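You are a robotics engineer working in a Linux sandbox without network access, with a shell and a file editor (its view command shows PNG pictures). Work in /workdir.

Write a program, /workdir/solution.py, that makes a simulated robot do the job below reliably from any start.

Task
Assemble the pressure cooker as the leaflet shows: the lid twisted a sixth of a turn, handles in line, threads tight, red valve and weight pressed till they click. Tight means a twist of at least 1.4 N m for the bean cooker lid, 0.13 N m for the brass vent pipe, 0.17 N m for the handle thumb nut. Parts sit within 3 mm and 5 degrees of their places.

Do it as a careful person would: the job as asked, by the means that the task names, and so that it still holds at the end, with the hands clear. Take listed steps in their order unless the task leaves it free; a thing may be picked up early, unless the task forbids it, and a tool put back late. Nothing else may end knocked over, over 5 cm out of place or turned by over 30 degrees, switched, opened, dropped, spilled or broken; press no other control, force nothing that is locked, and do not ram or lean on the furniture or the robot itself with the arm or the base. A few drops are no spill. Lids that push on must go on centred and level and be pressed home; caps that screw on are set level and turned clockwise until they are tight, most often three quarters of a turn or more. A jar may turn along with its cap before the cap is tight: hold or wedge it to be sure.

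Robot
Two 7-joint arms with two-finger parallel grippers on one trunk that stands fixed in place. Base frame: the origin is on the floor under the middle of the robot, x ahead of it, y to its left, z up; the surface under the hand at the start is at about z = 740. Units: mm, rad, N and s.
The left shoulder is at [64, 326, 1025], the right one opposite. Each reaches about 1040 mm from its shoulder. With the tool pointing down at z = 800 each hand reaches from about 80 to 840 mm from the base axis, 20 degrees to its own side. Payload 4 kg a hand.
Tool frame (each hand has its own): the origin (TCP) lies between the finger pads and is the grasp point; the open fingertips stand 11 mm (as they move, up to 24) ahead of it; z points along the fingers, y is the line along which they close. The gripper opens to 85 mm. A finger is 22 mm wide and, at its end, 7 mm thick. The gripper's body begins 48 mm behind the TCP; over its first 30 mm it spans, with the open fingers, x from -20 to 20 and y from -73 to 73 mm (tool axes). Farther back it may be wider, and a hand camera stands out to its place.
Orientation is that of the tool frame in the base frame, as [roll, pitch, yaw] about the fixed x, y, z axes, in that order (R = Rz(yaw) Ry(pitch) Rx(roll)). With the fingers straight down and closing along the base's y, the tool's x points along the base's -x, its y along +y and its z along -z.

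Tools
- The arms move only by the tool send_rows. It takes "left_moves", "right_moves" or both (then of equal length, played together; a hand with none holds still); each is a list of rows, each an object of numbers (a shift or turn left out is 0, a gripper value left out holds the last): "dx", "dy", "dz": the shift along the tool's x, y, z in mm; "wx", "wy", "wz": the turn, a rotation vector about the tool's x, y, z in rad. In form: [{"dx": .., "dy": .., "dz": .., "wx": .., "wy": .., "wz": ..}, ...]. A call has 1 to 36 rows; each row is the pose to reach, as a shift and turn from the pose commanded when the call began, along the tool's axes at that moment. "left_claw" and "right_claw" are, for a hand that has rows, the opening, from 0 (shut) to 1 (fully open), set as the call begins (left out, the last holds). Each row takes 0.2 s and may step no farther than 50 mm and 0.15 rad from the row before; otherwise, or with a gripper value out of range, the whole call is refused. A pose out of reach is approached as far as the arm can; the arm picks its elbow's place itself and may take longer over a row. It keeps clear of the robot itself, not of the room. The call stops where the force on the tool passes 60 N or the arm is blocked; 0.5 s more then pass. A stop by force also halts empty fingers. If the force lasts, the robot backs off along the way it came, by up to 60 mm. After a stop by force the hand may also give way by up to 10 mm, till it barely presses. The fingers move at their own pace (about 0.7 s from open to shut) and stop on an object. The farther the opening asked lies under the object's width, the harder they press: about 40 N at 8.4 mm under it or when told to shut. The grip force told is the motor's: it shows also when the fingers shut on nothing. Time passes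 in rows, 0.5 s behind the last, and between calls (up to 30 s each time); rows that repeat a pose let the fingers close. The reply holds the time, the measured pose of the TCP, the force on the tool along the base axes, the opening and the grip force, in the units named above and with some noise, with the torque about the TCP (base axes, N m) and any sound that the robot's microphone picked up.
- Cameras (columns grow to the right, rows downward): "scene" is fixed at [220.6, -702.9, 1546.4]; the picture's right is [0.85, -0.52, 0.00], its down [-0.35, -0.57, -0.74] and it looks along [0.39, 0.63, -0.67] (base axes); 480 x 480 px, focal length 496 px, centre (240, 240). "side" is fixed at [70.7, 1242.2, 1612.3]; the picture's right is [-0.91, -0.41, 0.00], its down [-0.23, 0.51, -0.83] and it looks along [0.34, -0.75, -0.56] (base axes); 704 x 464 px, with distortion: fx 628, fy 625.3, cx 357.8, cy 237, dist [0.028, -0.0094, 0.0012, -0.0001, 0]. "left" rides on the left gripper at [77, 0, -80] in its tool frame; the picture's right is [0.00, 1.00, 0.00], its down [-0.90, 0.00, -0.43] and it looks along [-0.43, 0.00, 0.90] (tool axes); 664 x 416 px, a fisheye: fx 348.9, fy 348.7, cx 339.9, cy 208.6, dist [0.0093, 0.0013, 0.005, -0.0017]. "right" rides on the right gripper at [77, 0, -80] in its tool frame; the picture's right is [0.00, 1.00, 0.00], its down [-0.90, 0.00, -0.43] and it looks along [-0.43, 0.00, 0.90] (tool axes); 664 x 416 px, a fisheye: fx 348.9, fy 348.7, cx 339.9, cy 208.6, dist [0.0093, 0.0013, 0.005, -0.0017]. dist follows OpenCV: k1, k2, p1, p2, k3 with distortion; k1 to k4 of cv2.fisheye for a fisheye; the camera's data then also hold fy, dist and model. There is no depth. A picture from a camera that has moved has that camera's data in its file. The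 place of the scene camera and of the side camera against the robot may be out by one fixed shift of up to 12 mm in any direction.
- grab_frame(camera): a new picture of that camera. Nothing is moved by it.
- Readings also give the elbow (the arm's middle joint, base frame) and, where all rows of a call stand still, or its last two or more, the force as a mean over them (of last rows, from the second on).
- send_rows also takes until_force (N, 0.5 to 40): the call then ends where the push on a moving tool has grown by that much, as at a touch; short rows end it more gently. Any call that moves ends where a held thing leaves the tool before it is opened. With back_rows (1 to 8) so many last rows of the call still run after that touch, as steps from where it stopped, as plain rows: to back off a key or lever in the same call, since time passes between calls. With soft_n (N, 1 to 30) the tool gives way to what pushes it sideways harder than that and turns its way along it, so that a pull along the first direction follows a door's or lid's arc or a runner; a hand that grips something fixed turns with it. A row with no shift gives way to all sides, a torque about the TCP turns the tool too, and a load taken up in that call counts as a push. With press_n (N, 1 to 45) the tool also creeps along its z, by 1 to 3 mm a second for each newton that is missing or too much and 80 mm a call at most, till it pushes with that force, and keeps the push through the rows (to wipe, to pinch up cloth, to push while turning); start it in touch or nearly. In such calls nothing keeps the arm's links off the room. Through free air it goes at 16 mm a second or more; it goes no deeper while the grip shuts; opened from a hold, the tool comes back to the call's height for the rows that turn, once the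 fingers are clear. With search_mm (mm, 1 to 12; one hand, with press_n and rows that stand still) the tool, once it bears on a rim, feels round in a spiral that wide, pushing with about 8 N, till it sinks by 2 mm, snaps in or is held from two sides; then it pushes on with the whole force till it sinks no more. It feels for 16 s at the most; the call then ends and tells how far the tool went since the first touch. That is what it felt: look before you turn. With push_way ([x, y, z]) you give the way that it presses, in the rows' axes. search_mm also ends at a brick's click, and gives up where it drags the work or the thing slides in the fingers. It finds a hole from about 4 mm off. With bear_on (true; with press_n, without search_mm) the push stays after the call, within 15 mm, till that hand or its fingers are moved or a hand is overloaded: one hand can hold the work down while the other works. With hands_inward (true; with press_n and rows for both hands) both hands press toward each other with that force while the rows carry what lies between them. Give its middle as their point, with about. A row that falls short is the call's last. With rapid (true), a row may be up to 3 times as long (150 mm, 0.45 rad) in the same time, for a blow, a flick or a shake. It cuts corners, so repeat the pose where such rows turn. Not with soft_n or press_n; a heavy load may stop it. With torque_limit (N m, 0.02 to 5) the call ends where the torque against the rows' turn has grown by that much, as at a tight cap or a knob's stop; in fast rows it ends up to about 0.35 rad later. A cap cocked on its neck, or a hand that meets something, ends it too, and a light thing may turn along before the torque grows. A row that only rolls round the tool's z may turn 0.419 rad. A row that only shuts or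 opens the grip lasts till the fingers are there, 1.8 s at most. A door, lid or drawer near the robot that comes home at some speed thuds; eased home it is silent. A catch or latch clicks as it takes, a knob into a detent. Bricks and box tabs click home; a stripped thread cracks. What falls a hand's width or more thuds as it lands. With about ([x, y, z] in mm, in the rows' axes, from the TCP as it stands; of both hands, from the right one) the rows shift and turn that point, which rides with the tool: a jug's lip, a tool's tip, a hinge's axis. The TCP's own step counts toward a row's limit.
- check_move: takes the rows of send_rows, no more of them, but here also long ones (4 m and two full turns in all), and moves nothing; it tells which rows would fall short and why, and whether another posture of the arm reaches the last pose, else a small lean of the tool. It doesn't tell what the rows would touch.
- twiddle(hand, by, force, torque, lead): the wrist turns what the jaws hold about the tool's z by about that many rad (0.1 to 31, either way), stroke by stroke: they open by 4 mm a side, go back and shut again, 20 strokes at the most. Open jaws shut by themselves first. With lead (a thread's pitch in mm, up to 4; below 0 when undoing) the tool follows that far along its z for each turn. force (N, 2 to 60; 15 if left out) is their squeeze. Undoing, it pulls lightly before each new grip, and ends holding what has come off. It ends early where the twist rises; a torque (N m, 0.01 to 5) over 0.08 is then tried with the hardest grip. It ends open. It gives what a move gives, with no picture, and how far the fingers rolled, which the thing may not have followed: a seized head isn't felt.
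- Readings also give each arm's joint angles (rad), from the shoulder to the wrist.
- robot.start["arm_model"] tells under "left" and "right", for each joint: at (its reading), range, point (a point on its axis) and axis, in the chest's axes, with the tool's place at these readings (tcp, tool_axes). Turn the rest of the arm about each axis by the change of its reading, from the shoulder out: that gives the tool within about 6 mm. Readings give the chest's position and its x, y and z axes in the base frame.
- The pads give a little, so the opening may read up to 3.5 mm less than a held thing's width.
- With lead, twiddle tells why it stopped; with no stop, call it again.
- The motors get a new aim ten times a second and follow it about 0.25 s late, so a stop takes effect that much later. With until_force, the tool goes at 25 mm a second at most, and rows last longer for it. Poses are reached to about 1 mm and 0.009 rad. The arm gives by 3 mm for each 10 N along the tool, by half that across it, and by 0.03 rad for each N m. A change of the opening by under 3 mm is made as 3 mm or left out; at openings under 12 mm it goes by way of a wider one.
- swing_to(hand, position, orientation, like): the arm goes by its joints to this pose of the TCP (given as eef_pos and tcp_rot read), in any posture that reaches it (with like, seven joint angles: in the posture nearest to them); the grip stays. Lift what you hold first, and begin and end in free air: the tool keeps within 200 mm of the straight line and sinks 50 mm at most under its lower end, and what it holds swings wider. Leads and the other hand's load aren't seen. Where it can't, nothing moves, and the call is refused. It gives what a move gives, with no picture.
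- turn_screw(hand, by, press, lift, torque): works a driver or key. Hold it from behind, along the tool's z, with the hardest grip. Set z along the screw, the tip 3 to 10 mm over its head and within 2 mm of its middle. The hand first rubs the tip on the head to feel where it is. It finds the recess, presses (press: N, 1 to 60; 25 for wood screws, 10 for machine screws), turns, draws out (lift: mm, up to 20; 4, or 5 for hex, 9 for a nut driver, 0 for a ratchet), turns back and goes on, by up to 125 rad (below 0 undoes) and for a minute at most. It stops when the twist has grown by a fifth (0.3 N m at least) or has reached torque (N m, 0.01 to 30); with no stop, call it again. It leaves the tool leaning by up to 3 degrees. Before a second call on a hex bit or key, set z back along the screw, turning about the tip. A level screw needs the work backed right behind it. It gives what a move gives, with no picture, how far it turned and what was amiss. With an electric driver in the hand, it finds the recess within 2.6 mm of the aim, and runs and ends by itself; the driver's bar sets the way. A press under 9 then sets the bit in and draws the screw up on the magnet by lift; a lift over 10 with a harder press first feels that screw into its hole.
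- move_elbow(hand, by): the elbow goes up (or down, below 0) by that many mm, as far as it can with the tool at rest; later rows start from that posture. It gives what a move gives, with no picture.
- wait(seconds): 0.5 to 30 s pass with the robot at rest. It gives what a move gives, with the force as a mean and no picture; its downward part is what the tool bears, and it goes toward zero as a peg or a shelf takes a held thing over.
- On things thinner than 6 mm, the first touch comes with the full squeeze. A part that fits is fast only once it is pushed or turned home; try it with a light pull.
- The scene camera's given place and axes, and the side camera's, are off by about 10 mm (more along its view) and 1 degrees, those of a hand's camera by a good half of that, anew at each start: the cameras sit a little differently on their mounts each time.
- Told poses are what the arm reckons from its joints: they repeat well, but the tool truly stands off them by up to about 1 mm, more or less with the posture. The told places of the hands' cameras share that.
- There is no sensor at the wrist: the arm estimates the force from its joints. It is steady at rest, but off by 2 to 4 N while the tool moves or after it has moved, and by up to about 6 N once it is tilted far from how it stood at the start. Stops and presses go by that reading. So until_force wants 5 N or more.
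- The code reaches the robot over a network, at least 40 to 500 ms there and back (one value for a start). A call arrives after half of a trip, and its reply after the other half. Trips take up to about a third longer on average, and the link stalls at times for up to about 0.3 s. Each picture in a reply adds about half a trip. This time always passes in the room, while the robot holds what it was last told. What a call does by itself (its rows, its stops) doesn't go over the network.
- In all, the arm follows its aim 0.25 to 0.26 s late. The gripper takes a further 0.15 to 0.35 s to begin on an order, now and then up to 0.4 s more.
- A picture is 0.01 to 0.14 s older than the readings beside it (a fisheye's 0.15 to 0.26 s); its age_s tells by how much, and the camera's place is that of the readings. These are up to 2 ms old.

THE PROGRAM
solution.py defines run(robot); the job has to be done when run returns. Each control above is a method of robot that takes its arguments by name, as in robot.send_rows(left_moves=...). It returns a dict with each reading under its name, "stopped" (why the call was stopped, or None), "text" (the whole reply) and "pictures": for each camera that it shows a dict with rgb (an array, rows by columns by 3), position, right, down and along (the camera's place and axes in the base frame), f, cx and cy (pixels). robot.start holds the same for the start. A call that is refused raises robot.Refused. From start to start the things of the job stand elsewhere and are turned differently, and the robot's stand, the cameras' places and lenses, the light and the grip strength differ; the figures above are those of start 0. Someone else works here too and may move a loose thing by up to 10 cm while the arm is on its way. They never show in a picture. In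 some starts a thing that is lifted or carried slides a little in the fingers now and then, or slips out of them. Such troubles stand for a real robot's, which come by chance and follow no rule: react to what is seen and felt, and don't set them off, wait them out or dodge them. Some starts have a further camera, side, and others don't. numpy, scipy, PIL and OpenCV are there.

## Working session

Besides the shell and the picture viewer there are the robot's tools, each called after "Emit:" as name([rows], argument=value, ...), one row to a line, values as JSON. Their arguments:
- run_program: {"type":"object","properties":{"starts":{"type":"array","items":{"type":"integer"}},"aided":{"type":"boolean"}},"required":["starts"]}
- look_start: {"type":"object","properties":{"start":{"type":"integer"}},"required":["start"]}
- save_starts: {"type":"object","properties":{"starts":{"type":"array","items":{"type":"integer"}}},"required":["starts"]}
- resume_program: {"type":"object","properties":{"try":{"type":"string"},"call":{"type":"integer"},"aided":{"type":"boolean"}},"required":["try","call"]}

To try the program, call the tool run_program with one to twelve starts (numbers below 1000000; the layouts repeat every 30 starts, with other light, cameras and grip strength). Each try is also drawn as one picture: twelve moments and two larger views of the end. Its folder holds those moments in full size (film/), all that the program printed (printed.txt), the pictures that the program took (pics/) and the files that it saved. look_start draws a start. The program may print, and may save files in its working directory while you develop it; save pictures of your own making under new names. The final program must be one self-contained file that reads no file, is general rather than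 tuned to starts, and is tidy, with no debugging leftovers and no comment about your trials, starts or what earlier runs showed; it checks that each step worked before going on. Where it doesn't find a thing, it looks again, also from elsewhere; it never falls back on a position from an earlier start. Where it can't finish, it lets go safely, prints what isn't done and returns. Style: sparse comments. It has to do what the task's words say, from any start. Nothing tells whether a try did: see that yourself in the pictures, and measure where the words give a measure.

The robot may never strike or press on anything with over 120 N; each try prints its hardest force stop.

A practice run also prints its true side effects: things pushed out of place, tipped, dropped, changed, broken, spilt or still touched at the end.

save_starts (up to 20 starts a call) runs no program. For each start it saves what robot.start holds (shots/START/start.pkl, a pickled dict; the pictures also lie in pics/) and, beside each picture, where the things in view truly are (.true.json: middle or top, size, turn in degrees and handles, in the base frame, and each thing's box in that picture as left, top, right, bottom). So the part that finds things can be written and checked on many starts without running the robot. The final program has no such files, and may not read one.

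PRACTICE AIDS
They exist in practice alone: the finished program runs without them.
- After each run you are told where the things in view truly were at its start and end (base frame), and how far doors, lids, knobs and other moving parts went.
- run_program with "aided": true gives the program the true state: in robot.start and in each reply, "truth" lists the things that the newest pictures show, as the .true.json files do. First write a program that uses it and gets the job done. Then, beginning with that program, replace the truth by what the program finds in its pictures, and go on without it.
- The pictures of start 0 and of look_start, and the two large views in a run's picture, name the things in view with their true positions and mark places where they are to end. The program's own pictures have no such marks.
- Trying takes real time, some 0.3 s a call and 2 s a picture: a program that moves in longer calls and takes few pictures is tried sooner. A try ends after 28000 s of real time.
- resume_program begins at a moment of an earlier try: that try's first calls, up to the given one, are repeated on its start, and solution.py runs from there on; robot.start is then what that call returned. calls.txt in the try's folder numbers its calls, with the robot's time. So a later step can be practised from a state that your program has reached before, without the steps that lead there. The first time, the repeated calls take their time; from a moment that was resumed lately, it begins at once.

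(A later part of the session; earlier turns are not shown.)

```bash
cd /workdir; cat dev/p6_scene.py dev/p7_look.py
```

```text
# ---------------------------------------------------------------- where the things are

NEARBY = grid((1, 0.5), (1, 0.5), (0, 1))
ASIDE = np.array([shift for shift in grid((10, 1), (10, 1), (0, 1)) if 7 < norm(shift) < 10])


def ranked(found, least=-math.inf):
    """Those of some poses and their scores that score more than the least, the best first."""
    return sorted((t for t in found if t[1] > least), key=lambda t: -t[1])


class Scene:
    def __init__(self):
        self.shapes, self.poses, self.joined = dict(SHAPES), {}, set()
        self.leaflet = level([2000, 0, TABLE])

    @property
    def host(self):
        """What stands for the pot: the lid, once the two are one."""
        return "lid" if "pot" in self.joined else "pot"

    def is_bulky(self, name):
        """Whether a thing is a large part that may come to lie aslant."""
        return name in ("ring", "lid", "handle") and name != self.host

    def cloud(self, name):
        return self.poses[name](self.shapes[name].cloud)

    def points(self, but=None):
        return np.concatenate([self.leaflet(LEAFLET)] + [self.cloud(name) for name in self.poses if name != but])

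    def attach(self, name, host):
        self.shapes[host] = self.shapes[host].plus(self.shapes[name], self.poses[host].inv @ self.poses.pop(name))
        self.joined.add(name)

    def covers(self, name, point):
        """The other things that are near enough to hide a part of this one."""
        reach = KINDS[name].radius + KINDS[name].half + 40
        return [(self.shapes[other], pose) for other, pose in self.poses.items()
                if other != name and np.linalg.norm((self.cloud(other) - point)[:, :2], axis=1).min() < reach]

    def burdens(self, name):
        """The small parts that lie on a large one."""
        outline = cKDTree(self.cloud(name)[:, :2])
        return [other for other in SMALL if other in self.poses and name not in SMALL
                and np.mean(outline.query(self.cloud(other)[:, :2])[0] < 3) > 0.2]

    def ground(self, name, point):
        """The height of what lies under a thing whose middle is at a point."""
        below, reach = self.points(name), 14 if name in SMALL else 100
        below = below[np.linalg.norm((below - point)[:, :2], axis=1) < reach, 2]
        return below[below < point[2]].max(initial=TABLE)

    def rate(self, name, pose, views, slack=FLAT, spans=(8, 4, 2, 2)):
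        """Fits a thing to the views. Gives its pose and a score from its edges and its paint."""
        shape, share = self.shapes[name], 0.4 if KINDS[name].paint == "steel" else 0.7
        pose, score = fit(shape, pose, views, slack, spans, self.covers(name, pose.p))
        score *= 1 - share + share * painted(shape, pose, views)
        return pose, score * (self.credit(name, pose, views) if name in SMALL else 1)

    def credit(self, name, pose, views):
        """Less than 1 where a small part would float, lie inside another thing, or fit as well a little aside."""
        cloud, near = pose(SHAPES[name].cloud[::3]), self.points(name)
        gap = abs(cloud[:, 2].min() - TABLE)
        if cloud[:, 2].min() > TABLE + 2.5:
            gap = min(gap, nearest(cloud, near[np.abs(near - pose.p).max(1) < 60]) - 0.5)
        inside = max((shape.contains(place.inv(cloud)).mean() for shape, place in self.covers(name, pose.p)), default=0)
        here, aside = (scan(SHAPES[name], pose, views, shifts, bias=0)[0] for shifts in (NEARBY, ASIDE))
        return math.prod(np.interp(x, span, (1, least)) for x, span, least in (
            (gap, (2.5, 4.5), 0.6), (inside, (0.25, 0.5), 0.2), (aside / max(here, 1), (0.6, 0.9), 0.5)))

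    def match(self, name, point, yaw, views):
        """The best pose for a thing seen at a point, and its score."""
        shape, kind = self.shapes[name], KINDS[name]
        views = best_views(views, point) or ([] if kind.tilts else views)
        if not views:
            return Pose(point), 0.0
        if not kind.tilts:
            return self.align(name, level(point, yaw) @ Pose(-np.array(kind.middle)), views)
        rests = np.unique(np.maximum(self.ground(name, point + UP * 25) - np.arange(0, 30, 4), TABLE))
        sight = np.mean([(view.eye - point) / (view.eye - point)[2] for view in views], 0)
        shifts = np.c_[grid((7.5, 1.5), (7.5, 1.5)), np.zeros(121)]
        shifts = (shifts + (rests - rests[0])[:, None, None] * sight).reshape(-1, 3)
        tries = []
        for R in attitudes(kind):
            pose = Pose(point - R @ kind.middle, R)
            response, pose = scan(shape, pose + sight * (rests[0] - pose(shape.cloud)[:, 2].min()), views, shifts, 40)
            tries.append((response, pose))
        tries.sort(key=lambda t: -t[0])
        plain = [t for t in tries if abs(t[1].axis[2]) > 0.999]
        tries = tries[:6] + [t for t in plain if t[1].axis[2] > 0][:1] + [t for t in plain if t[1].axis[2] < 0][:1]
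        return max((self.settle(name, pose, views) for _, pose in tries), key=lambda t: t[1])

    def align(self, name, pose, views, slack=FLAT):
        """Finds which way round a large thing lies, and fits it."""
        kind, shifts = KINDS[name], np.c_[grid((4, 2), (4, 2)), np.zeros(25)]
        yaws = np.arange(0, 360, 180 if kind.half else 360 if name == "ring" else 4) * DEG
        poses = [pose.turned(pose.axis * yaw, middle(name, pose)) for yaw in yaws]
        tries = sorted((scan(self.shapes[name], pose, views, shifts, 120) for pose in poses), key=lambda t: -t[0])
        return max((self.rate(name, pose, views, slack) for _, pose in tries[:2 if kind.half else 1]), key=lambda t: t[1])

    def settle(self, name, pose, views):
        """Fits a part that may be tilted, and takes it as level if that fits about as well."""
        pose, score = self.rate(name, pose, views, FREE, (4, 3, 2))
        if abs(pose.axis[2]) > 0.94:
            plumb = pose.turned(turn_of(turn_onto(pose.axis, UP * np.sign(pose.axis[2]))), middle(name, pose))
            plumb, plain = self.rate(name, plumb, views, (8, 8, 2, 1e-4, 1e-4, 0.3), (3, 2))
            if plain * 1.08 > score:
                return plumb, plain * 1.08
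        return pose, score * (0.8 if name == "washer" and abs(pose.axis[2]) < 0.6 else 1)

    def holds_still(self, name, pose, views):
        """Whether the last view shows a thing at its pose as the others do, or is too much hidden to tell."""
        shape, covers = self.shapes[name], self.covers(name, pose.p)
        before, now = (fit(shape, pose, some, (1, 1, 0.1, 1e-4, 1e-4, 1e-3), (3, 2), covers)[1] for some in (views, views[-1:]))
        return now > 0.45 * before or seen_edges(shape, pose, views[-1], covers)[2].sum() < 12

    def find(self, name, views, area, tries=5, height=None):
        """Searches an area for a thing. Gives the poses that it may have, with their scores, the best first."""
        kind, found = KINDS[name], []
        height = height or TABLE + (13 if kind.tilts else kind.middle[2])
        for _, point, yaw in sorted(sightings(kind, views, height, *area), key=lambda s: -s[0]):
            if len(found) < tries and not self.taken(name, point):
                found.append(self.match(name, point, yaw, views))
                if found[-1][1] > 1.7 * kind.least:
                    break
        return ranked(found)

    def find_fallen(self, name, views, point):
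        """Searches near a point for a large part that may have come to rest on other things."""
        if not self.is_bulky(name):
            return []
        kind, (rim, along), tries = KINDS[name], outline_of(name), []
        for centres, turns in resting(rim * [1, 1, 0] - UP * kind.middle[2], self.points(name), point, kind.half):
            points, directions = centres[:, None] + rim @ turns.transpose(0, 2, 1), along @ turns.transpose(0, 2, 1)
            evidence = sum(view.roughly_shows(points, directions) for view in views)
            for _ in range(8):
                k = evidence.argmax()
                tries.append((Pose(centres[k], turns[k]) @ Pose(-np.array(kind.middle)), evidence[k]))
                evidence[np.abs(points - points[k]).max((1, 2)) < 25] = -1
        leans, shifts, fits = np.c_[grid((0.07, 0.035), (0.07, 0.035)), np.zeros(25)], grid(*[(8, 2)] * 3), []
        for pose, _ in ranked(tries)[:10]:
            poses = [pose.turned(pose.R @ lean, middle(name, pose)) for lean in leans]
            fits.append(fit(SHAPES[name], best_scan(SHAPES[name], poses, best_views(views, pose.p) or views, shifts), views, FREE))
        return [self.align(name, pose, views, FREE) for pose, _ in ranked(fits)[:4]]

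    def taken(self, name, point):
        """Whether what shows at a point is some other thing."""
        for other, pose in self.poses.items():
            x, y, z = pose.inv(point) - KINDS[other].middle
            off = math.hypot(max(abs(x) - KINDS[other].half, 0), y, z * (other in SMALL))
            if name in SMALL and other not in (name, "ring", "board") and off < KINDS[other].radius and z < 15:
                return True
            if {name, other} == {"ring", "lid"} and off < 40:
                return True
        x, y, _ = self.leaflet.inv(point)
        return x > 15 and abs(y) < 200


# ---------------------------------------------------------------- keeping clear

def hand_boxes(gap):
    """The hand as boxes that reach back without end: x from, x to, |y| from, |y| to, and z of the front."""
    tip, half = tip_reach(gap), gap / 2
    return np.array([(-11, 11, half, half + 7, tip), (-9, 9, half, half + 14, tip - 6),
                     (-20, 20, half, half + 29, tip - 38), (-20, 20, 0, 74, -47), (-57, 38, 0, 39, -85),
                     (38, 100, 0, 16, -83), (0, 80, 0, 53, -143), (-60, 60, 0, 60, -265)], float)


def clearance(tool, gap, points):
    """How near the hand comes to the points."""
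    q, boxes = tool.inv(points), hand_boxes(gap)
    x, y, z = q[:, :1], np.abs(q[:, 1:2]), q[:, 2:]
    out = np.maximum.reduce([boxes[:, 0] - x, x - boxes[:, 1], boxes[:, 2] - y, y - boxes[:, 3], z - boxes[:, 4]])
    return float(out.min(initial=1e3))


def lowest(tool, gap):
    """The height of the hand's lowest point."""
    boxes, (a, b, c) = hand_boxes(gap), tool.R[2]
    heights = np.minimum(a * boxes[:, 0], a * boxes[:, 1]) - abs(b) * boxes[:, 3] + c * boxes[:, 4]
    heights[0] += 5.35 * (abs(a) + abs(c) - math.hypot(a, c))
    return tool.p[2] + heights.min()


class Obstacles:
    def __init__(self, points):
        self.points, self.tree = points, cKDTree(points)

    def room(self, tool, gap, load=None, floor=TABLE, droop=0.33):
        """How near a hand and its load, which may droop between the pads, come to the obstacles or the floor."""
        near = self.points[np.abs(self.points - tool([0, 0, -120]))[:, :2].max(1) < 210]
        room = min(clearance(tool, gap, near), lowest(tool, gap) - floor)
        if load:
            cloud = SHAPES[load.name].cloud
            cloud = load.pose(cloud[::len(cloud) // 300])
            cloud = np.r_[tool(cloud), tool(cloud) - UP * droop * np.abs(cloud[:, :1])]
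            room = min(room, cloud[:, 2].min() - floor, self.tree.query(cloud, distance_upper_bound=60)[0].min())
        return room


def leaning(arm, point, yaw, lean, distance):
    """A tool pose that points at a point from a distance, leaning away from the shoulder."""
    tool = hand(point + UP * distance, yaw)
    return tool.turned(np.cross(way(arm.bearing(point)), UP) * lean, point)


def raised(arm, pose, height=0):
    """The pose at no less than a height, straightened and drawn in as far as the arm needs."""
    pose, out = Pose(at(pose.p, max(height, pose.p[2])), pose.R), way(arm.bearing(pose.p))
    while pose.axis @ out < -0.03 and not arm.reaches(pose):
        pose = pose.turned(np.cross(out, UP) * 0.04)
    while norm(pose([0, 0, -309.5]) - arm.shoulder) > 722:
        pose -= way(arm.bearing(pose.p)) * 5
    return pose


# ---------------------------------------------------------------- moving about and looking

SWEEP = {"left": ((640, 520), (480, 330), (640, 150)), "right": ((480, -60), (640, -240), (480, -400), (620, -560))}


def plausible(name, found, share):
    """What was found over the table's height, clear of the trunk and with a share of the least score, the best first."""
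    return [t for t in ranked(found, share * KINDS[name].least) if (middle(name, t[0])[::2] > (330, TABLE - 8)).all()]


class Lookout:
    def __init__(self, robot):
        self.link = Link(robot)
        self.left, self.right = self.arms = Arm(self.link, "left"), Arm(self.link, "right")
        self.scene, self.table, self.views, self.dropped = Scene(), None, [], set()

    def nearer_arm(self, point):
        return min(self.arms, key=lambda arm: arm.span(point))

    def travel(self, arm, goal, opening=None, alone=True):
        """Moves over the things to a pose in free air."""
        if alone:
            self.park(self.right if arm is self.left else self.left)
        obstacles, gap = Obstacles(self.scene.points()), max(arm.gap, opening or 0)
        for height in np.arange(min(arm.aim.p[2], goal.p[2], 1080), 1085, 20):
            stops = raised(arm, arm.aim, height), raised(arm, goal, height)
            if all(obstacles.room(pose, gap, arm.load, TABLE + 20) > 20 for pose in [stops[0], *arm.route(*stops, 25)]):
                break
        arm.go(*stops, goal, opening=opening, step=30 if arm.load else 45)

    def park(self, arm):
        if norm(arm.aim.p - arm.home.p) > 5:
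            self.travel(arm, arm.home, alone=False)
            arm.swing(arm.home)

    def sweep(self, twist=0.0):
        """Looks over the whole table; with a twist, from other places."""
        views = {}
        for arm in self.arms:
            for x, y in SWEEP[arm.name]:
                pose = hand([x - 100 * abs(twist), y - 150 * twist, 1060], twist, 25 * DEG)
                self.travel(arm, pose, None if arm.load else 85)
                views[arm.look()] = arm
        return views

    def search(self, name, views):
        """The poses at which a thing may be seen on the table or, if it is small, on the lid."""
        scene, kind = self.scene, KINDS[name]
        area, on_pot = table_area(views, 245) + [[-12], [12]], TABLE + LID_Z + kind.middle[2]
        found = [] if name == "lid" and "pot" in scene.joined else scene.find(name, views, area)
        if name == "lid" and "ring" in scene.joined:
            found += scene.find(name, views, area, height=on_pot)
        if name == "washer" and "board" in scene.poses:
            pose, score = scene.match(name, scene.poses["board"](PEG), 0, views)
            found.append((pose, 2 * score))
        if name in SMALL and "pot" in scene.joined and "lid" in scene.poses:
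            lid = scene.poses["lid"]
            studs = lid([[x, 0, 45] for x in (0, SOCKET_X, STUD_X, PIN_X)])
            found += [t for t in scene.find(name, views, around(lid.p, 100), 4, lid.p[2] + 38)
                      if nearest([middle(name, t[0])], studs) > 16]
        if name in self.dropped and scene.host in scene.poses:
            found += scene.find_fallen(name, views, scene.poses[scene.host]([50, 0, 0]))
        return plausible(name, found, 0.4)

    def survey(self):
        """Finds all things, and on the way how the cameras sit."""
        for arm in self.arms:
            arm.swing(arm.home)
        for arm in self.arms:
            if not (arm.calibrate() or arm.calibrate()):
                raise Trouble(f"the {arm.name} camera does not show the fingers")
        views = self.sweep()
        self.table, self.scene.leaflet = table_area(views), leaflet_foot(views)
        for name, kind in KINDS.items():
            for view, arm in views.items():
                view.camera = view.tool @ arm.mount
            found = self.search(name, list(views))
            sure = found and found[0][1] > max(1.2 * kind.least, 1.6 * max([t[1] for t in found[1:]], default=0))
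            if sure:
                self.scene.poses[name] = found[0][0]
            if not sure or name in ("lid", "ring"):
                self.locate(name, {"lid": self.left, "ring": self.right}.get(name), leads=[t[0] for t in found])

    def inspect(self, arm, point, distance):
        """Views a point from three sides."""
        obstacles, views = Obstacles(self.scene.points()), []
        yaws = np.array([-90, 0, 90]) * DEG * (1 if arm.split(arm.aim)[1] < 0 else -1)
        for yaw in yaws + arm.bearing(point):
            for extra, lean in itertools.product((0, 25, 55, 90, 130, 180), (0, 8, 16, 24, 32, 40)):
                pose = leaning(arm, point, yaw, lean * DEG, distance + extra)
                if arm.reaches(pose) and obstacles.room(pose, arm.gap if arm.load else 85, arm.load) > 21:
                    self.travel(arm, pose, None if arm.load else 85)
                    views.append(arm.look())
                    break
        return views

    def examine(self, name, guess, arm, spot, least):
        """Looks closely where a thing should be. Gives its pose or None, and other places where it may be."""
        scene = self.scene
        scene.poses[name], cloud = guess, guess(scene.shapes[name].cloud)
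        point, centre = middle(name, guess), (cloud.min(0) + cloud.max(0)) / 2
        arm = arm or self.nearer_arm(point)
        if spot is not None:
            views = self.inspect(arm, guess(spot), 45)
        else:
            views = self.inspect(arm, at(centre, point[2]), 70 if name in SMALL else 150)
        del scene.poses[name]
        if len(views) < 2:
            return None, []
        if name in SMALL:
            found = [scene.settle(name, guess, views), *scene.find(name, views, around(point, 18), 2, point[2])]
        else:
            slack = FREE if guess.tilt > 2 * DEG else FLAT
            found = [scene.rate(name, guess, views, slack), scene.align(name, guess, views, slack)]
            found = [scene.settle(name, pose, views) for pose, _ in found] if scene.is_bulky(name) else found
        pose, score = max(found, key=lambda t: t[1])
        if score > least and scene.holds_still(name, pose, views):
            if not arm.trimmed and name in ("lid", "ring"):
                pose = fit(SHAPES[name], pose, views, FLAT, (6, 4, 2, 2), lean=0.005)[0]
                arm.mount, arm.trimmed = views[0].tool.inv @ views[0].camera, True
            self.views = views
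            return pose, []
        found = scene.find(name, views[-2:], around(point, 130), 4, None if name in SMALL else point[2])
        return None, [pose for pose, _ in plausible(name, found + scene.find_fallen(name, views, point), 0.6)]

    def locate(self, name, arm=None, spot=None, leads=None):
        """Finds a thing exactly: where it was, else near there, else anywhere on the table."""
        leads = leads or [pose for other, pose in self.scene.poses.items() if other == name]
        for share, twist in (0.8, 0.45), (0.7, -0.45), (0.6, None):
            tried, least = [], KINDS[name].least * (share if name in SMALL else 1)
            while leads and len(tried) < 6:
                tried.append(leads.pop(0))
                pose, more = self.examine(name, tried[-1], arm, spot, least)
                if pose:
                    self.scene.poses[name] = pose
                    return pose
                leads = [p for p in more if sum(norm(p.p - t.p) < 12 for t in tried) < 2][:2] + leads
            if twist:
                leads = [pose for pose, _ in self.search(name, list(self.sweep(twist)))]
                arm = arm if arm and arm.load else None
        raise Trouble(f"the {name} was not found")
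```

```bash
cd /workdir; cat dev/p4_models.py dev/p5_arm.py
```

```text
# ---------------------------------------------------------------- the things (origin in the middle of the foot)

TABLE = 740.0
POT_TOP, POT_LEDGE, LID_Z = 123.0, 117.0, 116.0
BOSS_TOP, PLATE_TOP, STUD_X, PIN_X, SOCKET_X = 41.5, 35.8, 75.0, 135.0, -55.0
PEG = np.array([-55.0, 0.0, 18.0])
LEAFLET = (grid((144, 4), (205, 5)) + [152, 0]) @ [[0.45, 0, 0.893], [0, 1, 0]]

SHAPES = {
    "pot": Shape(4.0).circle(102.2, POT_TOP).circle(86.9, 116.1).band(94, POT_LEDGE, "steel")
    .loft(slab(rounded(112.3, 245.3, -14.3, 14.3, 4, 9), 85, 99)).round([(86, 0), (86, 105)], edges=False),
    "lid": Shape(2.0).circle(106.8, 15.3).band(92, 20, "steel")
    .round([(105, 0), (105, 15), (80, 22.5), (50, 28.3), (10, 31.5)], count=24, edges=False)
    .round([(15.2, 33), (14.15, BOSS_TOP)], "steel", count=32).round([(3.6, BOSS_TOP), (3.6, 53)])
    .round([(10.3, 26), (10.3, 39.1)], "steel", SOCKET_X, 32).circle(5.67, 39.1, SOCKET_X)
    .box((52, 164.8), (-10.45, 10.45), (PLATE_TOP - 3, PLATE_TOP), "steel")
    .round([(2.55, PLATE_TOP), (2.55, 65.7)], x=STUD_X).round([(2.2, PLATE_TOP), (2.2, 46)], x=PIN_X),
    "ring": Shape(4.0).circle(98, 9.5, wall=1).circle(88, 9.5, wall=-1).band(93, 9.5, "cream")
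    .circle(98, 0, facing=-UP, wall=1).circle(88, 0, facing=-UP, wall=-1),
    "board": Shape(3.0).box((-140, 140), (-35, 35), (0, 10), "wood").round([(8, 10), (8, 20)], x=-110)
    .circle(5, 20, -110).round([(3.3, 10), (3.3, 26)], x=PEG[0], edges=False),
    "handle": Shape(2.0).loft(slab(rounded(-16.7, 170, -14.9, 14.9, 7, 10), 0, 17.6), "black")
    .circle(3.3, 17.6).circle(3.3, 17.6, PIN_X - STUD_X),
    "weight": Shape().round([(13.4, 0), (13.4, 13.8)], "steel", count=36).circle(4.6, 0, facing=-UP)
    .round([(15.8, 13.8), (15.8, 27.5), (12.1, 31.9)], "black", count=36),
    "valve": Shape().round([(3, 0), (4.5, 2), (4.5, 7.4)], "red")
    .round([(8.75, 7.4), (8.75, 17.7), (7.3, 20.2)], "red", count=28),
    "pipe": Shape().round([(9.5, 0), (9.5, 14)], "brass", count=6).circle(4, 0, facing=-UP)
    .round([(3.75, 14), (3.75, 33.5), (2, 36)], "brass", count=14),
    "washer": Shape().round([(11.2, 0), (11.2, 2.7)], "orange", count=32).circle(4.4, 2.7).circle(4.4, 0, facing=-UP),
    "nut": Shape().round([(12.2, 0), (12.2, 11.8)], "steel", count=32).circle(3, 11.8).circle(3, 0, facing=-UP),
}

COOKER = np.r_[SHAPES["pot"].cloud, SHAPES["lid"].cloud + UP * LID_Z,
               SHAPES["handle"].cloud + [STUD_X, 0, LID_Z + PLATE_TOP]][::5]

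# How a thing looks from above: a stadium of a radius and a straight half length, at a point of the thing,
# painted so far inward; the tilts in which it may lie, and the score from which on it counts as seen.
Kind = collections.namedtuple("Kind", "paint middle radius half wall tilts least")
ANY_TILT = (0, 22, 45, 68, 90, 112, 135, 158, 180)
KINDS = {
    "pot": Kind("steel", (0, 0, 122), 102, 0, 15, (), 0.25),
    "lid": Kind("steel", (0, 0, 15), 107, 0, 40, (), 0.15),
    "ring": Kind("cream", (0, 0, 9), 98, 0, 10, (), 0.25),
    "board": Kind("wood", (0, 0, 10), 35, 107, 35, (), 0.3),
    "handle": Kind("black", (76.5, 0, 14), 15, 79, 15, (), 0.3),
    "weight": Kind("black", (0, 0, 16), 15.5, 0, 16, ANY_TILT, 0.2),
    "valve": Kind("red", (0, 0, 10), 9, 0, 9, ANY_TILT, 0.3),
    "pipe": Kind("brass", (0, 0, 11), 10, 0, 10, ANY_TILT, 0.3),
    "washer": Kind("orange", (0, 0, 1.4), 11.2, 0, 7, ANY_TILT[:5], 0.2),
    "nut": Kind("steel", (0, 0, 6), 12.2, 0, 9, ANY_TILT[:5], 0.25),
}
SMALL = [name for name, kind in KINDS.items() if kind.tilts]


def middle(name, pose):
    return pose(KINDS[name].middle)


# ---------------------------------------------------------------- searching

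def stencil(kind, yaw, step):
    """Weights for the two edge channels and the paint of a chart."""
    span = np.arange(-int((kind.half + kind.radius + 10) / step), int((kind.half + kind.radius + 10) / step) + 1) * step
    z = (span + 1j * span[:, None]) * np.exp(-1j * yaw)
    off = z - np.clip(z.real, -kind.half, kind.half)
    d = np.abs(off) - kind.radius
    edge = np.exp(-0.5 * (d / 1.8) ** 2) + (kind.wall < kind.radius < 105) * np.exp(-0.5 * ((d + kind.wall) / 1.8) ** 2)
    edge = -edge / edge.sum() * np.exp(2j * (np.angle(off) + yaw))
    inside, outside = (d < 0) & (d > -kind.wall), (d > 2) & (d < 9)
    return np.dstack([edge.real, edge.imag, 0.5 * (inside / inside.sum() - outside / outside.sum())])


def sightings(kind, views, height, low, high, step=2.0):
    """Lays the views over each other on a level plane. Gives the best places for a kind: response, point, yaw."""
    margin = kind.half + kind.radius + 10
    xs, ys = (np.arange(a - margin, b + margin, step) for a, b in zip(low, high))
    points = np.dstack([*np.meshgrid(xs, ys), np.full((len(ys), len(xs)), height)])
    chart, total = np.zeros(points.shape), np.zeros(points.shape[:2])
    for view in views:
        pixels = view.project(points)
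        weight = view.sample(pixels, view.free) * view.within(pixels, 1) * unit(view.eye - points)[..., 2] ** 5
        chart += np.dstack([edge_field(view.sample(pixels), 0.8), view.paint(kind.paint, pixels)]) * weight[..., None]
        total += weight
    chart /= total[..., None] + 0.03
    best, yaws = np.full(total.shape, -1.0), np.zeros(total.shape)
    for yaw in np.arange(0, 180, 5 if kind.half else 180) * DEG:
        weights = stencil(kind, yaw, step)
        response = sum(cv2.filter2D(chart[..., k], -1, weights[..., k], borderType=cv2.BORDER_CONSTANT) for k in range(3))
        yaws[response > best] = yaw
        best = np.maximum(best, response)
    peaks = (best == ndimage.maximum_filter(best, 13)) & (best > 0.1)
    peaks &= ((points[..., :2] > low) & (points[..., :2] < high)).all(2)
    return list(zip(best[peaks], points[peaks], yaws[peaks]))


def outline_of(name):
    """Points on a large thing's upper outline, from its middle, and the outline's direction there."""
    kind, rows = KINDS[name], np.asarray(SHAPES[name].rows)
    x, y, z = (rows[:, :3] - kind.middle).T
    rows = rows[(np.hypot(np.maximum(np.abs(x) - kind.half, 0), y) > kind.radius - 2) & (np.abs(z - 2) < 2)]
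    return rows[::len(rows) // 32, :3] - kind.middle, rows[::len(rows) // 32, 3:6]


def resting(foot, below, point, oblong):
    """For each yaw, the places and attitudes near a point in which a foot comes to rest on the points below."""
    heights, spots = np.full((201, 201), TABLE), grid((176, 8), (176, 8))
    cells = np.clip(np.round((below - point)[:, :2] / 4).astype(int) + 100, 0, 200)
    np.maximum.at(heights, tuple(cells.T), below[:, 2])
    heights = ndimage.maximum_filter(heights, 2)
    leans = turn([(a, b, 0) for a, b in grid((0 if oblong else 1.25, 0.125), (1.25, 0.125)) if a * a + b * b < 1.6])
    for yaw in np.arange(0, 180, 6 if oblong else 180) * DEG:
        turns, z = turn(UP * yaw) @ leans, []
        for points in foot @ turns.transpose(0, 2, 1):
            cells = np.round((points[:, :2] + spots[:, None]) / 4).astype(int) + 100
            z.append((heights[cells[..., 0], cells[..., 1]] - points[:, 2]).max(1))
        k, i = np.nonzero(z < np.min(z, 0) + 7)
        yield np.c_[spots[i] + point[:2], np.array(z)[k, i]], turns[k]


def table_chart(views, glare=256):
    """Points on the table's plane, how many views show each, and how many as table. Glare counts as table too."""
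    points = np.dstack([*np.meshgrid(np.arange(300, 1100, 4), np.arange(-800, 800, 4)), np.full((400, 200), TABLE)])
    shown, plain = np.zeros((2, *points.shape[:2]))
    for view in views:
        pixels = view.project(points)
        seen = (view.sample(pixels, view.free) > 0.9) & view.within(pixels)
        shown += seen
        plain += seen & ((view.paint("table", pixels) > 0.6) | (view.sample(pixels)[..., 1:].min(2) > glare))
    return points, shown, plain


def table_area(views, glare=256):
    """The corners of the table's near part."""
    points, _, plain = table_chart(views, glare)
    labels, _ = ndimage.label(ndimage.binary_opening((plain > 0) & (points[..., 0] < 900), iterations=3))
    sizes = np.bincount(labels.ravel())
    table = points[(sizes[labels] > 1500) & (labels > 0), :2]
    return np.array([table.min(0) - 4, table.max(0) + 4]) if len(table) else points[[0, -1], [0, -1], :2]


def leaflet_foot(views):
    """The pose of the leaflet, from where its foot cuts off the view of the table."""
    points, shown, plain = table_chart(views)
    share, span, found = (plain + 0.05) / (shown + 0.1), np.arange(-260, 261, 4), []
    for yaw in np.arange(-40, 41, 2) * DEG:
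        z = (span + 1j * span[:, None]) * np.exp(-1j * yaw)
        sheet = (np.abs(z.real - 20) < 20) & (np.abs(z.imag) < 210)
        border = (np.abs(z.real - 10) < 30) & (np.abs(z.imag) < 250) & ~sheet
        response = cv2.filter2D(share, -1, border / border.sum() - sheet / sheet.sum()) * (points[..., 0] > 700)
        found.append((response.max(), level(points.reshape(-1, 3)[response.argmax()], yaw)))
    return max(found, key=lambda t: t[0])[1]


def attitudes(kind):
    for tilt in np.array(kind.tilts) * DEG:
        count = round(20 * math.sin(tilt))
        for yaw in np.arange(count) * 2 * math.pi / count if count else np.array([0, 20, 40]) * DEG:
            yield turn(UP * yaw) @ turn([0, tilt, 0])


def best_views(views, point, count=3):
    views = [view for view in views if view.shows(point, 4.0)[0]]
    return sorted(views, key=lambda view: norm(view.eye - point) / unit(view.eye - point)[2])[:count]


# ---------------------------------------------------------------- the arms

FACING_DOWN = np.diag([1.0, -1.0, -1.0])
ROW_KEYS = ("dx", "dy", "dz", "wx", "wy", "wz")


class Trouble(Exception):
    """A step did not work out."""


def hand(p, yaw, pitch=0.0):
    """A tool pose: fingers down, the camera toward yaw; with pitch the fingers lean that way, the camera on top."""
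    return Pose(p, turn(UP * yaw) @ turn([0, -pitch, 0]) @ FACING_DOWN)


def row(shift=(0, 0, 0), vector=(0, 0, 0)):
    return dict(zip(ROW_KEYS, map(float, np.r_[shift, vector])))


class Arm:
    def __init__(self, link, name):
        self.link, self.name, self.side = link, name, 1 if name == "left" else -1
        start = link.robot.start
        model, chest = start["arm_model"][name], np.array(start["chest position"])
        self.zero, self.limits = np.array(model["at"]), np.array(model["range"])
        self.points, self.axes = np.array(model["point"]) + chest, unit(model["axis"])
        self.tip = Pose(np.array(model["tcp"]) + chest, Rotation.from_matrix(np.transpose(model["tool_axes"])).as_matrix())
        self.shoulder = at(self.points[0], self.points[1, 2])
        self.home = hand([430, self.side * 460, 1080], self.side * 0.3)
        self.mount, self.load, self.trimmed, self.aim = None, None, False, self.pose

    def read(self, key):
        return np.array(self.link.readings[f"{self.name}_{key}"], float)

    @property
    def pose(self):
        return Pose(self.read("eef_pos"), Rotation.from_euler("xyz", self.read("tcp_rot")).as_matrix())

    @property
    def gap(self):
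        return float(np.clip(self.read("finger_gap"), 0, 86))

    @property
    def force(self):
        return self.read("ft_force")

    def bearing(self, p):
        return heading(p[:2] - self.shoulder[:2])

    def span(self, p):
        return norm(p[:2] - self.shoulder[:2])

    def forward(self, joints):
        place, points, axes = Pose(), [], []
        for point, axis, R in zip(self.points, self.axes, turn(self.axes * (joints - self.zero)[:, None])):
            points.append(place(point))
            axes.append(place.R @ axis)
            place = place @ Pose(point - R @ point, R)
        return place @ self.tip, np.array(points), np.array(axes)

    def posture(self, pose):
        """Joint angles for a pose with the elbow on top, or None where the arm would be near a limit."""
        wrist = pose([0, 0, -309.5])
        reach, bearing = norm(wrist - self.shoulder), self.bearing(wrist)
        if not 270 < reach < 727:
            return None
        upper, fore = 420.8, 314.3
        elbow = math.acos((reach ** 2 - upper ** 2 - fore ** 2) / (2 * upper * fore))
        lean = math.atan2(self.span(wrist), wrist[2] - self.shoulder[2])
        lean -= math.atan2(fore * math.sin(elbow), upper + fore * math.cos(elbow))
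        forearm = turn(UP * bearing) @ turn([0, lean + elbow, 0])
        a, b, c = Rotation.from_matrix(forearm.T @ pose.R @ turn(UP * math.pi)).as_euler("ZYZ")
        if not 0.3 < b < 1.98 or abs(a) > 2.2 or abs(c) > 2.7:
            return None
        return np.array([-self.side * bearing, lean, 0, elbow, self.side * a, b, self.side * c])

    def reaches(self, *poses):
        return all(self.posture(pose) is not None for pose in poses)

    def send(self, rows, opening=None, **more):
        more[self.name + "_moves"] = rows
        if opening is not None:
            more[self.name + "_claw"] = float(np.clip(opening / 85, 0, 1))
        reply = self.link.call("send_rows", **more)
        last = [rows[-1][key] for key in ROW_KEYS]
        self.aim = self.aim @ Pose(last[:3], turn(last[3:]))
        if reply["stopped"] or "press_n" in more or "about" in more:
            self.aim = self.pose
        elif norm(last[:3]) > 2 and rows[-1] == rows[-2:][0] and "until_force" not in more and norm(self.force) < 12:
            shift, twist = self.pose.p - self.aim.p, turn_of(self.pose.R @ self.aim.R.T)
            self.aim = (self.aim + shift * (0.9 if norm(last[:3]) > 45 or norm(shift) > 3 else 0.5)).turned(twist / 2)
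        return reply

    def split(self, pose):
        """A pose's lean from straight down, and its yaw from the arm's bearing."""
        lean = turn_onto(-UP, pose.axis)
        return turn_of(lean), wrap(heading(lean.T @ pose.R[:, 0]) - self.bearing(pose.p))

    def strain(self, pose):
        lean, yaw = self.split(pose)
        return self.span(pose.p) / 40 + abs(yaw) + 12 * norm(lean)

    def route(self, start, goal, step, pivot=None):
        (lean0, yaw0), (lean1, yaw1) = self.split(start), self.split(goal)
        yaw0, yaw1 = yaw0 + self.bearing(start.p), yaw1 + self.bearing(goal.p)
        pivot = np.zeros(3) if pivot is None else pivot
        swing = abs(yaw1 - yaw0) + norm(lean1 - lean0)
        count = max(1, math.ceil(max((norm(goal.p - start.p) + swing * norm(pivot)) / step, swing / 0.13)))
        poses = []
        for s in np.arange(1, count + 1) / count:
            R = turn(lean0 + s * (lean1 - lean0)) @ hand(UP, yaw0 + s * (yaw1 - yaw0)).R
            poses.append(Pose(start(pivot) + s * (goal(pivot) - start(pivot)) - R @ pivot, R))
        return poses

    def move(self, *goals, step=40.0, opening=None, settle=2, pivot=None, **more):
        """Moves through the goals in straight lines. Gives the reply of the last call."""
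        poses, start = [], self.aim
        for goal in goals:
            poses += self.route(start, goal, step, pivot)
            start = goal
        for k in range(0, len(poses), 18):
            part = [self.aim.inv @ pose for pose in poses[k:k + 18]]
            rows = [row(pose.p, turn_of(pose.R)) for pose in part]
            reply = self.send(rows + rows[-1:] * (2 if poses[k + 18:] else settle), opening, **more)
            if reply["stopped"]:
                break
            if norm(self.pose.p - poses[k:k + 18][-1].p) > 10 + 0.03 * norm(part[-1].p):
                raise Trouble(f"the {self.name} arm fell short")
        return reply

    def go(self, *goals, **more):
        """A move through free air."""
        stopped = self.move(*goals, **more)["stopped"]
        if stopped:
            raise Trouble(f"the {self.name} arm was stopped: {stopped}")

    def approach(self, goal):
        """Comes down to a goal in short moves, each of which corrects what the one before has missed."""
        for height in (9, 4.5, 0):
            self.go(goal + UP * height, step=15)

    def rest(self, rows=2, **more):
        return self.send([row()] * rows, **more)

    def jaws(self, opening):
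        self.send([row()], opening)
        self.rest()
        return self.gap

    def swing(self, pose):
        self.link.call("swing_to", hand=self.name, position=pose.p.tolist(), like=self.posture(pose).tolist(),
                       orientation=Rotation.from_matrix(pose.R).as_euler("xyz").tolist())
        self.aim = pose

    def look(self):
        picture = self.link.call("grab_frame", camera=self.name)["pictures"][self.name]
        if self.mount is None:
            axes = Rotation.from_matrix(np.transpose([picture[k] for k in ("right", "down", "along")]))
            self.mount = self.pose.inv @ Pose(picture["position"], axes.as_matrix())
        return View(picture, self.pose, self.mount, self.gap, self.load)

    def calibrate(self):
        """Finds where the camera truly sits from its view of the fingers."""
        views = []
        for opening in (42, 85):
            self.jaws(opening)
            views.append(self.look())
        tool = self.pose
        shifts = grid((14, 1), (14, 1), (24, 2)) @ views[0].camera.R.T
        guess = tool
        for _ in range(2):
            guess = scan(None, guess, views, shifts, 50)[1]
        found, score = fit(None, guess, views, (10, 10, 10, 0.006, 0.006, 0.006), (6, 4, 2.5, 2, 2))
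        if score > 0.4:
            self.mount = found.inv @ tool @ self.mount
        return score > 0.4


class Link:
    def __init__(self, robot):
        self.robot, self.readings, self.clicked = robot, dict(robot.start), False

    def call(self, name, **arguments):
        try:
            reply = getattr(self.robot, name)(**arguments)
        except self.robot.Refused as refusal:
            raise Trouble(f"{name} was refused: {refusal}") from None
        self.readings.update(reply)
        self.clicked |= bool(re.search("heard:.*(snap|click)", reply.get("text", "")))
        return reply
```

```bash
cd /workdir; W=200 dev/L 059 208 255 330
```

```text
  #255 521.0 send l {'claw': 1.0} p[442.1,227.9,903.3] F[0.8,-1.1,-0.8] M[0.13,0.05,0.07] g85.0/0.1 
  #256 look left
  #257 525.2 send l {'claw': 1.0} p[441.8,228.8,903.1] F[-0.4,-1.2,-1.3] M[0.1,-0.08,-0.09] g85.0/0.0 
  #258 look left
   examine handle: [407.2 294.9 740.1] yaw -62.3 tilt 0.0 err [0.1 0.3 0.1] -0.3 [#258 t525.2]
  #259 528.9 send l {'claw': 0.54} p[421.1,267.8,811.0] F[0.0,-1.8,0.2] M[0.22,0.04,0.11] g46.4/0.1 
  #260 look left
  #261 530.4 send l  p[420.6,268.4,791.1] F[0.6,-1.5,-0.3] M[0.21,0.03,0.16] g46.4/0.1 
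  #262 532.8 send l {'until_force': 9} p[420.4,268.6,766.6] F[0.8,-1.6,0.1] M[0.28,0.06,0.08] g46.4/0.0 
  #263 534.7 send l {'claw': 0.0} p[420.8,268.3,766.8] F[0.1,-0.5,0.6] M[0.17,-0.02,0.06] g30.0/39.3 
  #264 535.7 send l  p[420.8,268.4,766.8] F[0.3,-0.4,0.2] M[0.15,-0.03,0.05] g30.0/40.0 
   grip handle left [421.1 268.3 766.2] yaw -62.3 tilt 180.0 w29.8 o45.8 final True gap 30.0 held [-29.8  -0.   26.6] yaw 0.0 tilt 179.9 [#264 t535.7]
  #265 537.6 send l  p[421.1,268.3,811.8] F[1.2,-1.2,-1.4] M[0.22,0.17,-0.06] g30.0/39.8 
  #266 look left
   load [-29.6   0.1  26. ] yaw -0.1 tilt 179.8 err [ 0.1 -0.   0.9] -0.2 [#266 t537.6]
  #267 543.3 send l  p[561.3,-40.3,992.6] F[0.9,-2.7,-1.1] M[0.33,0.08,0.1] g30.0/40.0 
  #268 544.5 send l  p[561.3,-40.8,980.1] F[1.7,-1.2,-3.1] M[0.16,0.13,0.02] g30.0/40.0 
  #269 look left
  #270 548.6 send l  p[560.7,-40.7,979.3] F[-0.5,-0.2,-1.3] M[-0.02,-0.06,0.0] g30.0/40.0 
  #271 look left
  #272 552.9 send l  p[560.8,-41.5,979.1] F[1.2,-2.5,-1.1] M[0.34,0.18,-0.01] g30.0/39.7 
  #273 look left
   examine lid: [555.3  63.9 855.8] yaw -86.8 tilt 0.0 err [-0.1 -0.   0.8] 0.2 [#273 t552.9]
  #274 559.6 send l  p[560.9,-41.1,981.2] F[-0.7,-1.4,-1.8] M[0.11,0.01,0.0] g30.0/39.7 
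  #275 561.1 send l  p[561.1,-40.3,961.3] F[0.7,-1.3,-1.8] M[0.14,0.16,0.13] g30.0/39.5 
  #276 look left
   load [-31.8  -0.   19.6] yaw 0.1 tilt 166.0 err [ 0.4  1.1 19.8] -0.1 [#276 t561.1]
  #277 563.1 send l  p[560.8,-37.3,962.4] F[-0.3,-2.2,-1.6] M[0.32,-0.1,0.04] g30.0/39.8 
  #278 look left
   load [-30.   -0.1  18.3] yaw 0.2 tilt 164.9 err [ 0.6 -0.   2.5] -0.1 [#278 t563.1]
  #279 564.5 send l  p[560.7,-35.0,959.3] F[0.5,-1.2,-1.4] M[0.19,-0.11,0.06] g30.0/39.7 
  #280 565.7 send l  p[561.0,-34.8,953.8] F[0.0,-2.4,-1.7] M[0.29,-0.07,0.09] g30.0/39.8 
  #281 566.9 send l  p[561.2,-35.0,949.8] F[-0.3,-3.4,0.2] M[0.57,-0.12,0.11] g30.0/39.8 
  #282 571.5 send l {'until_force': 6} p[561.7,-34.9,923.0] F[0.3,-2.7,-0.4] M[0.4,-0.01,0.08] g30.0/39.8 
  #283 573.2 send l {'until_force': 6} p[561.4,-34.9,922.3] F[0.0,-2.6,0.5] M[0.38,-0.15,0.06] g30.0/40.0 row 6: FORCE; 
   feel -> 5.3 [#283 t573.2]
  #284 574.4 send l  p[561.9,-35.6,929.7] F[0.0,-2.1,-11.1] M[-0.11,0.08,0.03] g30.0/39.7 
  #285 575.5 send l  p[561.9,-35.6,930.1] F[-0.4,-3.7,-8.9] M[0.04,-0.01,0.05] g30.0/39.4 
  #286 576.7 send l  p[562.6,-36.5,931.6] F[0.4,-5.4,-2.4] M[0.25,0.04,0.05] g30.0/39.8 
  #287 579.4 send l {'until_force': 6} p[562.0,-35.8,923.6] F[0.5,-4.7,0.6] M[0.44,0.02,0.03] g30.0/40.0 row 10: FORCE; 
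  #288 580.6 send l  p[561.1,-34.9,926.6] F[-0.3,-5.3,-3.2] M[0.48,-0.1,0.01] g30.0/39.6 
  #289 581.8 send l  p[561.3,-33.4,935.6] F[1.1,-3.5,-2.6] M[0.29,0.24,-0.03] g30.0/39.1 
  #290 582.9 send l  p[561.0,-34.0,931.0] F[2.3,-2.7,-2.0] M[0.37,0.08,0.11] g30.0/39.6 
  #291 584.1 send l  p[561.2,-34.4,926.6] F[0.8,1.1,2.1] M[0.3,-0.05,0.1] g30.0/39.9 
  #292 586.5 send l {'until_force': 6} p[560.8,-37.1,919.0] F[0.4,-0.4,5.8] M[-0.32,-0.07,0.11] g30.0/39.7 
  #293 587.7 send l  p[560.9,-35.5,920.6] F[1.2,-0.5,2.3] M[-0.07,-0.12,0.05] g30.0/39.7 
  #294 589.1 send l  p[561.5,-34.8,933.9] F[-0.4,-3.6,-2.0] M[0.47,-0.05,0.01] g30.0/39.9 
  #295 590.2 send l  p[561.7,-35.2,933.4] F[-2.5,-1.2,4.1] M[0.27,-0.02,0.1] g30.0/40.0 
  #296 591.4 send l  p[562.1,-34.8,924.8] F[-3.0,-3.1,-1.6] M[0.59,-0.24,0.03] g30.0/39.6 
  #297 593.1 send l {'until_force': 6} p[562.5,-35.0,922.1] F[-1.2,-2.0,2.9] M[0.32,-0.09,0.11] g30.0/39.5 row 6: FORCE; 
  #298 594.3 send l  p[562.6,-34.6,926.8] F[0.6,-2.4,-4.2] M[0.3,0.09,-0.06] g30.0/40.3 
  #299 595.5 send l  p[560.0,-35.0,935.7] F[-1.4,-2.2,-1.4] M[0.39,-0.02,0.06] g30.0/39.9 
  #300 596.7 send l  p[560.2,-35.0,933.1] F[-4.7,-0.3,3.3] M[0.19,-0.15,0.37] g30.0/40.0 
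  #301 597.9 send l  p[560.9,-35.1,925.7] F[-0.8,-2.8,1.3] M[0.45,-0.15,0.38] g30.0/39.4 
  #302 600.1 send l {'until_force': 6} p[561.1,-35.2,921.0] F[1.1,-2.2,0.6] M[0.41,0.2,-0.05] g30.0/40.1 row 8: FORCE; 
  #303 601.4 send l  p[560.9,-35.1,926.1] F[0.5,-2.0,-2.5] M[0.13,-0.04,-0.01] g30.0/39.5 
  #304 602.5 send l  p[562.6,-34.5,935.8] F[-1.3,-2.5,-1.5] M[0.25,-0.26,0.07] g30.0/39.6 
  #305 603.7 send l  p[563.2,-35.2,934.0] F[-1.5,-2.0,3.1] M[0.32,-0.16,0.05] g30.0/39.9 
  #306 604.9 send l  p[563.2,-36.0,933.1] F[-0.8,-1.1,10.1] M[-0.07,0.0,0.06] g30.0/40.1 
  #307 606.8 send l {'until_force': 6} p[563.7,-36.9,932.9] F[-1.0,0.1,1.5] M[0.31,0.06,0.08] g30.0/39.9 row 7: FORCE; 
  #308 608.0 send l  p[563.5,-36.2,935.1] F[-0.8,0.3,-2.8] M[0.39,0.06,0.02] g30.0/39.4 
  #309 609.4 send l  p[560.1,-37.1,945.4] F[1.2,-3.1,-1.7] M[0.42,0.06,0.01] g30.0/40.1 
  #310 610.5 send l  p[560.3,-35.8,940.4] F[0.6,-3.0,-1.6] M[0.47,0.0,0.15] g30.0/39.7 
  #311 611.7 send l  p[559.5,-35.8,935.7] F[0.1,-2.3,-0.2] M[0.41,-0.1,0.02] g30.0/39.6 
  #312 613.4 send l {'until_force': 6} p[559.5,-35.3,933.8] F[-0.2,-1.3,0.5] M[0.29,-0.04,0.03] g30.0/39.9 row 5: FORCE; 
  #313 614.6 send l  p[560.2,-35.3,938.5] F[0.3,-4.2,-2.8] M[0.42,-0.04,0.03] g30.0/39.7 
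Setback: the handle did not go on.
== recover  [#313 t614.6]
  #314 615.5 send l  p[560.2,-35.3,938.6] F[0.2,-4.2,-3.0] M[0.42,-0.06,0.04] g30.0/39.9 
  #315 618.1 send l {'until_force': 25} p[560.2,-35.0,978.6] F[0.1,-2.0,-2.0] M[0.28,-0.04,-0.11] g30.0/39.8 
== put left [#315 t618.1]
  #316 624.4 send l  p[516.6,214.9,1001.7] F[-0.1,-2.7,-3.3] M[0.38,-0.12,0.12] g30.0/39.4 
  #317 627.3 send l  p[508.5,258.7,800.1] F[0.7,-1.4,-2.7] M[0.18,0.06,0.1] g30.0/40.2 
  #318 628.9 send l  p[510.3,259.1,779.9] F[2.3,-1.4,-1.7] M[0.22,0.33,0.1] g30.0/40.1 
  #319 630.8 send l {'until_force': 5} p[509.8,259.0,773.4] F[0.6,-0.1,-1.6] M[0.13,-0.11,0.04] g30.0/39.3 row 6: FORCE; 
  #320 631.9 send l {'claw': 0.52} p[510.0,259.0,772.2] F[-0.6,-1.4,-2.1] M[0.13,-0.28,0.09] g44.1/0.0 
  #321 632.9 send l  p[510.0,259.0,772.3] F[-0.6,-1.4,-2.2] M[0.13,-0.3,0.09] g44.1/0.2 
  #322 634.9 send l  p[510.5,259.1,822.6] F[-0.1,-2.1,-3.9] M[0.27,-0.02,0.08] g44.1/0.1 
  #323 635.9 send r  p[429.9,-460.0,1080.5] F[0.4,0.7,-1.1] M[-0.11,-0.05,-0.07] g52.6/0.0 
  #324 638.8 send l  p[430.8,459.7,1080.3] F[0.6,-3.9,-2.4] M[0.46,-0.03,0.11] g44.1/0.0 
  #325 639.7 swin l  p[429.8,460.2,1080.1] F[-0.3,-3.7,-1.9] M[0.48,-0.15,0.1] g44.1/0.0 
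== mount handle [#325 t639.7]
   miss handle inf -151.6
   miss handle inf -151.6
== insert handle [#325 t639.7]
  #326 645.0 send l {'claw': 1.0} p[554.7,284.4,904.1] F[0.2,-0.8,0.9] M[0.13,-0.03,0.05] g85.0/0.1 
  #327 look left
  #328 649.2 send l {'claw': 1.0} p[554.9,284.8,904.3] F[0.8,-1.3,-0.7] M[0.14,0.09,0.08] g85.0/0.0 
  #329 look left
  #330 653.3 send l {'claw': 1.0} p[554.7,285.2,903.9] F[-1.0,-0.8,-0.7] M[0.12,-0.16,0.03] g85.0/0.0 
```

```bash
cd /workdir; for f in runs/0[45]*_start*/log.txt; do awk -v f=$f '/== mount handle/{h=1} /== mount nut/{h=0} h&&/load \[/{t=$0} h&&/feel ->/{n=split(t,a,"tilt "); split(a[2],b," "); printf "%s %s tilt %s\n", f, $3, b[1]}' $f; done | awk '{print $2, $4, $1}' | sort -n | awk '{printf "%s/%s(%s) ", $1, $2, substr($3,6,3)} END{print ""}' | fold -w 200
```

```text
-0.7/173.2(049) -0.4/175.9(051) -0.3/179.7(051) -0.3/179.9(058) -0.1/173.6(059) -0.1/179.8(046) 0.0/179.7(046) 0.0/179.8(049) 0.1/160.0(057) 0.1/174.1(058) 0.1/179.5(053) 0.1/179.8(046) 0.1/179.8(046)
 0.1/179.8(049) 0.1/179.8(051) 0.1/179.9(057) 0.2/157.9(051) 0.2/177.0(051) 0.2/178.1(046) 0.2/179.5(056) 0.2/179.6(057) 0.2/179.8(049) 0.2/179.9(046) 0.2/179.9(056) 0.3/177.1(042) 0.3/178.1(058) 0.3/
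179.7(056) 0.3/179.8(056) 0.3/179.8(057) 0.3/179.9(057) 0.3/179.9(059) 0.4/159.7(049) 0.4/176.6(051) 0.4/177.1(046) 0.4/177.3(049) 0.4/179.4(051) 0.4/179.8(056) 0.4/180.0(058) 0.5/172.0(049) 0.5/173.1
(058) 0.5/179.6(058) 0.5/179.7(056) 0.5/179.7(059) 0.5/179.8(042) 0.5/179.8(051) 0.5/179.8(056) 0.5/179.8(057) 0.5/179.9(046) 0.5/179.9(051) 0.5/179.9(058) 0.6/142.6(059) 0.6/159.8(049) 0.6/163.4(057)
 0.6/175.4(057) 0.6/176.2(051) 0.6/179.3(059) 0.6/179.5(059) 0.6/179.6(059) 0.6/179.7(049) 0.6/179.7(056) 0.6/179.7(056) 0.6/179.7(058) 0.6/179.8(058) 0.7/141.3(058) 0.7/160.2(051) 0.7/175.3(049) 0.7/
177.8(059) 0.7/179.5(057) 0.7/179.7(056) 0.7/179.7(059) 0.8/176.7(056) 0.8/179.7(046) 0.8/179.8(059) 0.8/179.9(057) 0.9/179.5(046) 0.9/179.7(057) 0.9/179.8(057) 0.9/179.9(059) 1.1/179.3(049) 1.2/179.8
(058) 1.5/178.3(058) 2.1/142.3(056) 5.3/164.9(059) 12.6/159.8(049) 
```

```bash
cd /workdir; S=1 W=170 dev/L 059 208 325 420 | head -90
```

```text
== mount handle [#325 t639.7]
   miss handle inf -151.6
   miss handle inf -151.6
== insert handle [#325 t639.7]
   examine handle: [489.  247.1 739.9] yaw 29.9 tilt 0.0 err [ 0.2  0.3 -0.1] -0.1 [#331 t653.3]
   grip handle left [515.  262.  766.1] yaw 29.9 tilt 180.0 w29.8 o45.8 final True gap 30.0 held [-29.6  -0.   26.2] yaw -0.0 tilt 179.7 [#337 t664.5]
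   load [-29.1   0.   25.3] yaw -0.1 tilt 179.7 err [-0.  -0.3  1.3] 0.0 [#339 t666.5]
Setback: the left arm was stopped: row 4: the held thing left the tool; the commanded pose is now the measured one.
== recover  [#340 t668.1]
== mount handle [#347 t678.5]
   miss handle inf -151.6
   miss handle inf -151.6
== insert handle [#347 t678.5]
   examine handle: NONE leads ['[637.1 290.7 741.4] yaw -156.5 tilt 0.0', '[495.7 233.4 748.6] yaw 23.5 tilt 13.9'] guess [489.5 247.6 740. ] yaw 30.0 tilt 0.0 true c[564
   examine handle: [497.  232.  750.3] yaw 23.4 tilt 8.0 err [ 2.9 -1.9  4.3] -0.6 [#359 t708.6]
Setback: the jaws missed the handle.
== recover  [#366 t722.8]
== mount handle [#373 t734.3]
   miss handle inf -141.3
   miss handle inf -141.3
== insert handle [#373 t734.3]
   examine handle: [497.5 229.7 749.9] yaw 23.5 tilt 8.0 err [ 2.4 -1.2  3.9] -0.5 [#379 t748.5]
Setback: the jaws missed the handle.
== recover  [#387 t767.5]
== mount handle [#395 t782.3]
   miss handle inf -141.7
   miss handle inf -141.7
== insert handle [#395 t782.3]
   examine handle: [498.  227.6 749.7] yaw 23.4 tilt 8.0 err [ 1.9 -2.3  3.7] -0.6 [#401 t798.1]
Setback: the jaws missed the handle.
== recover  [#407 t811.5]
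== mount handle [#414 t822.2]
   miss handle inf -141.8
   miss handle inf -141.8
== insert handle [#414 t822.2]
   examine handle: [498.8 225.8 749.9] yaw 23.4 tilt 7.8 err [ 3.3 -3.3  3.9] 0.4 [#420 t837.7]
```

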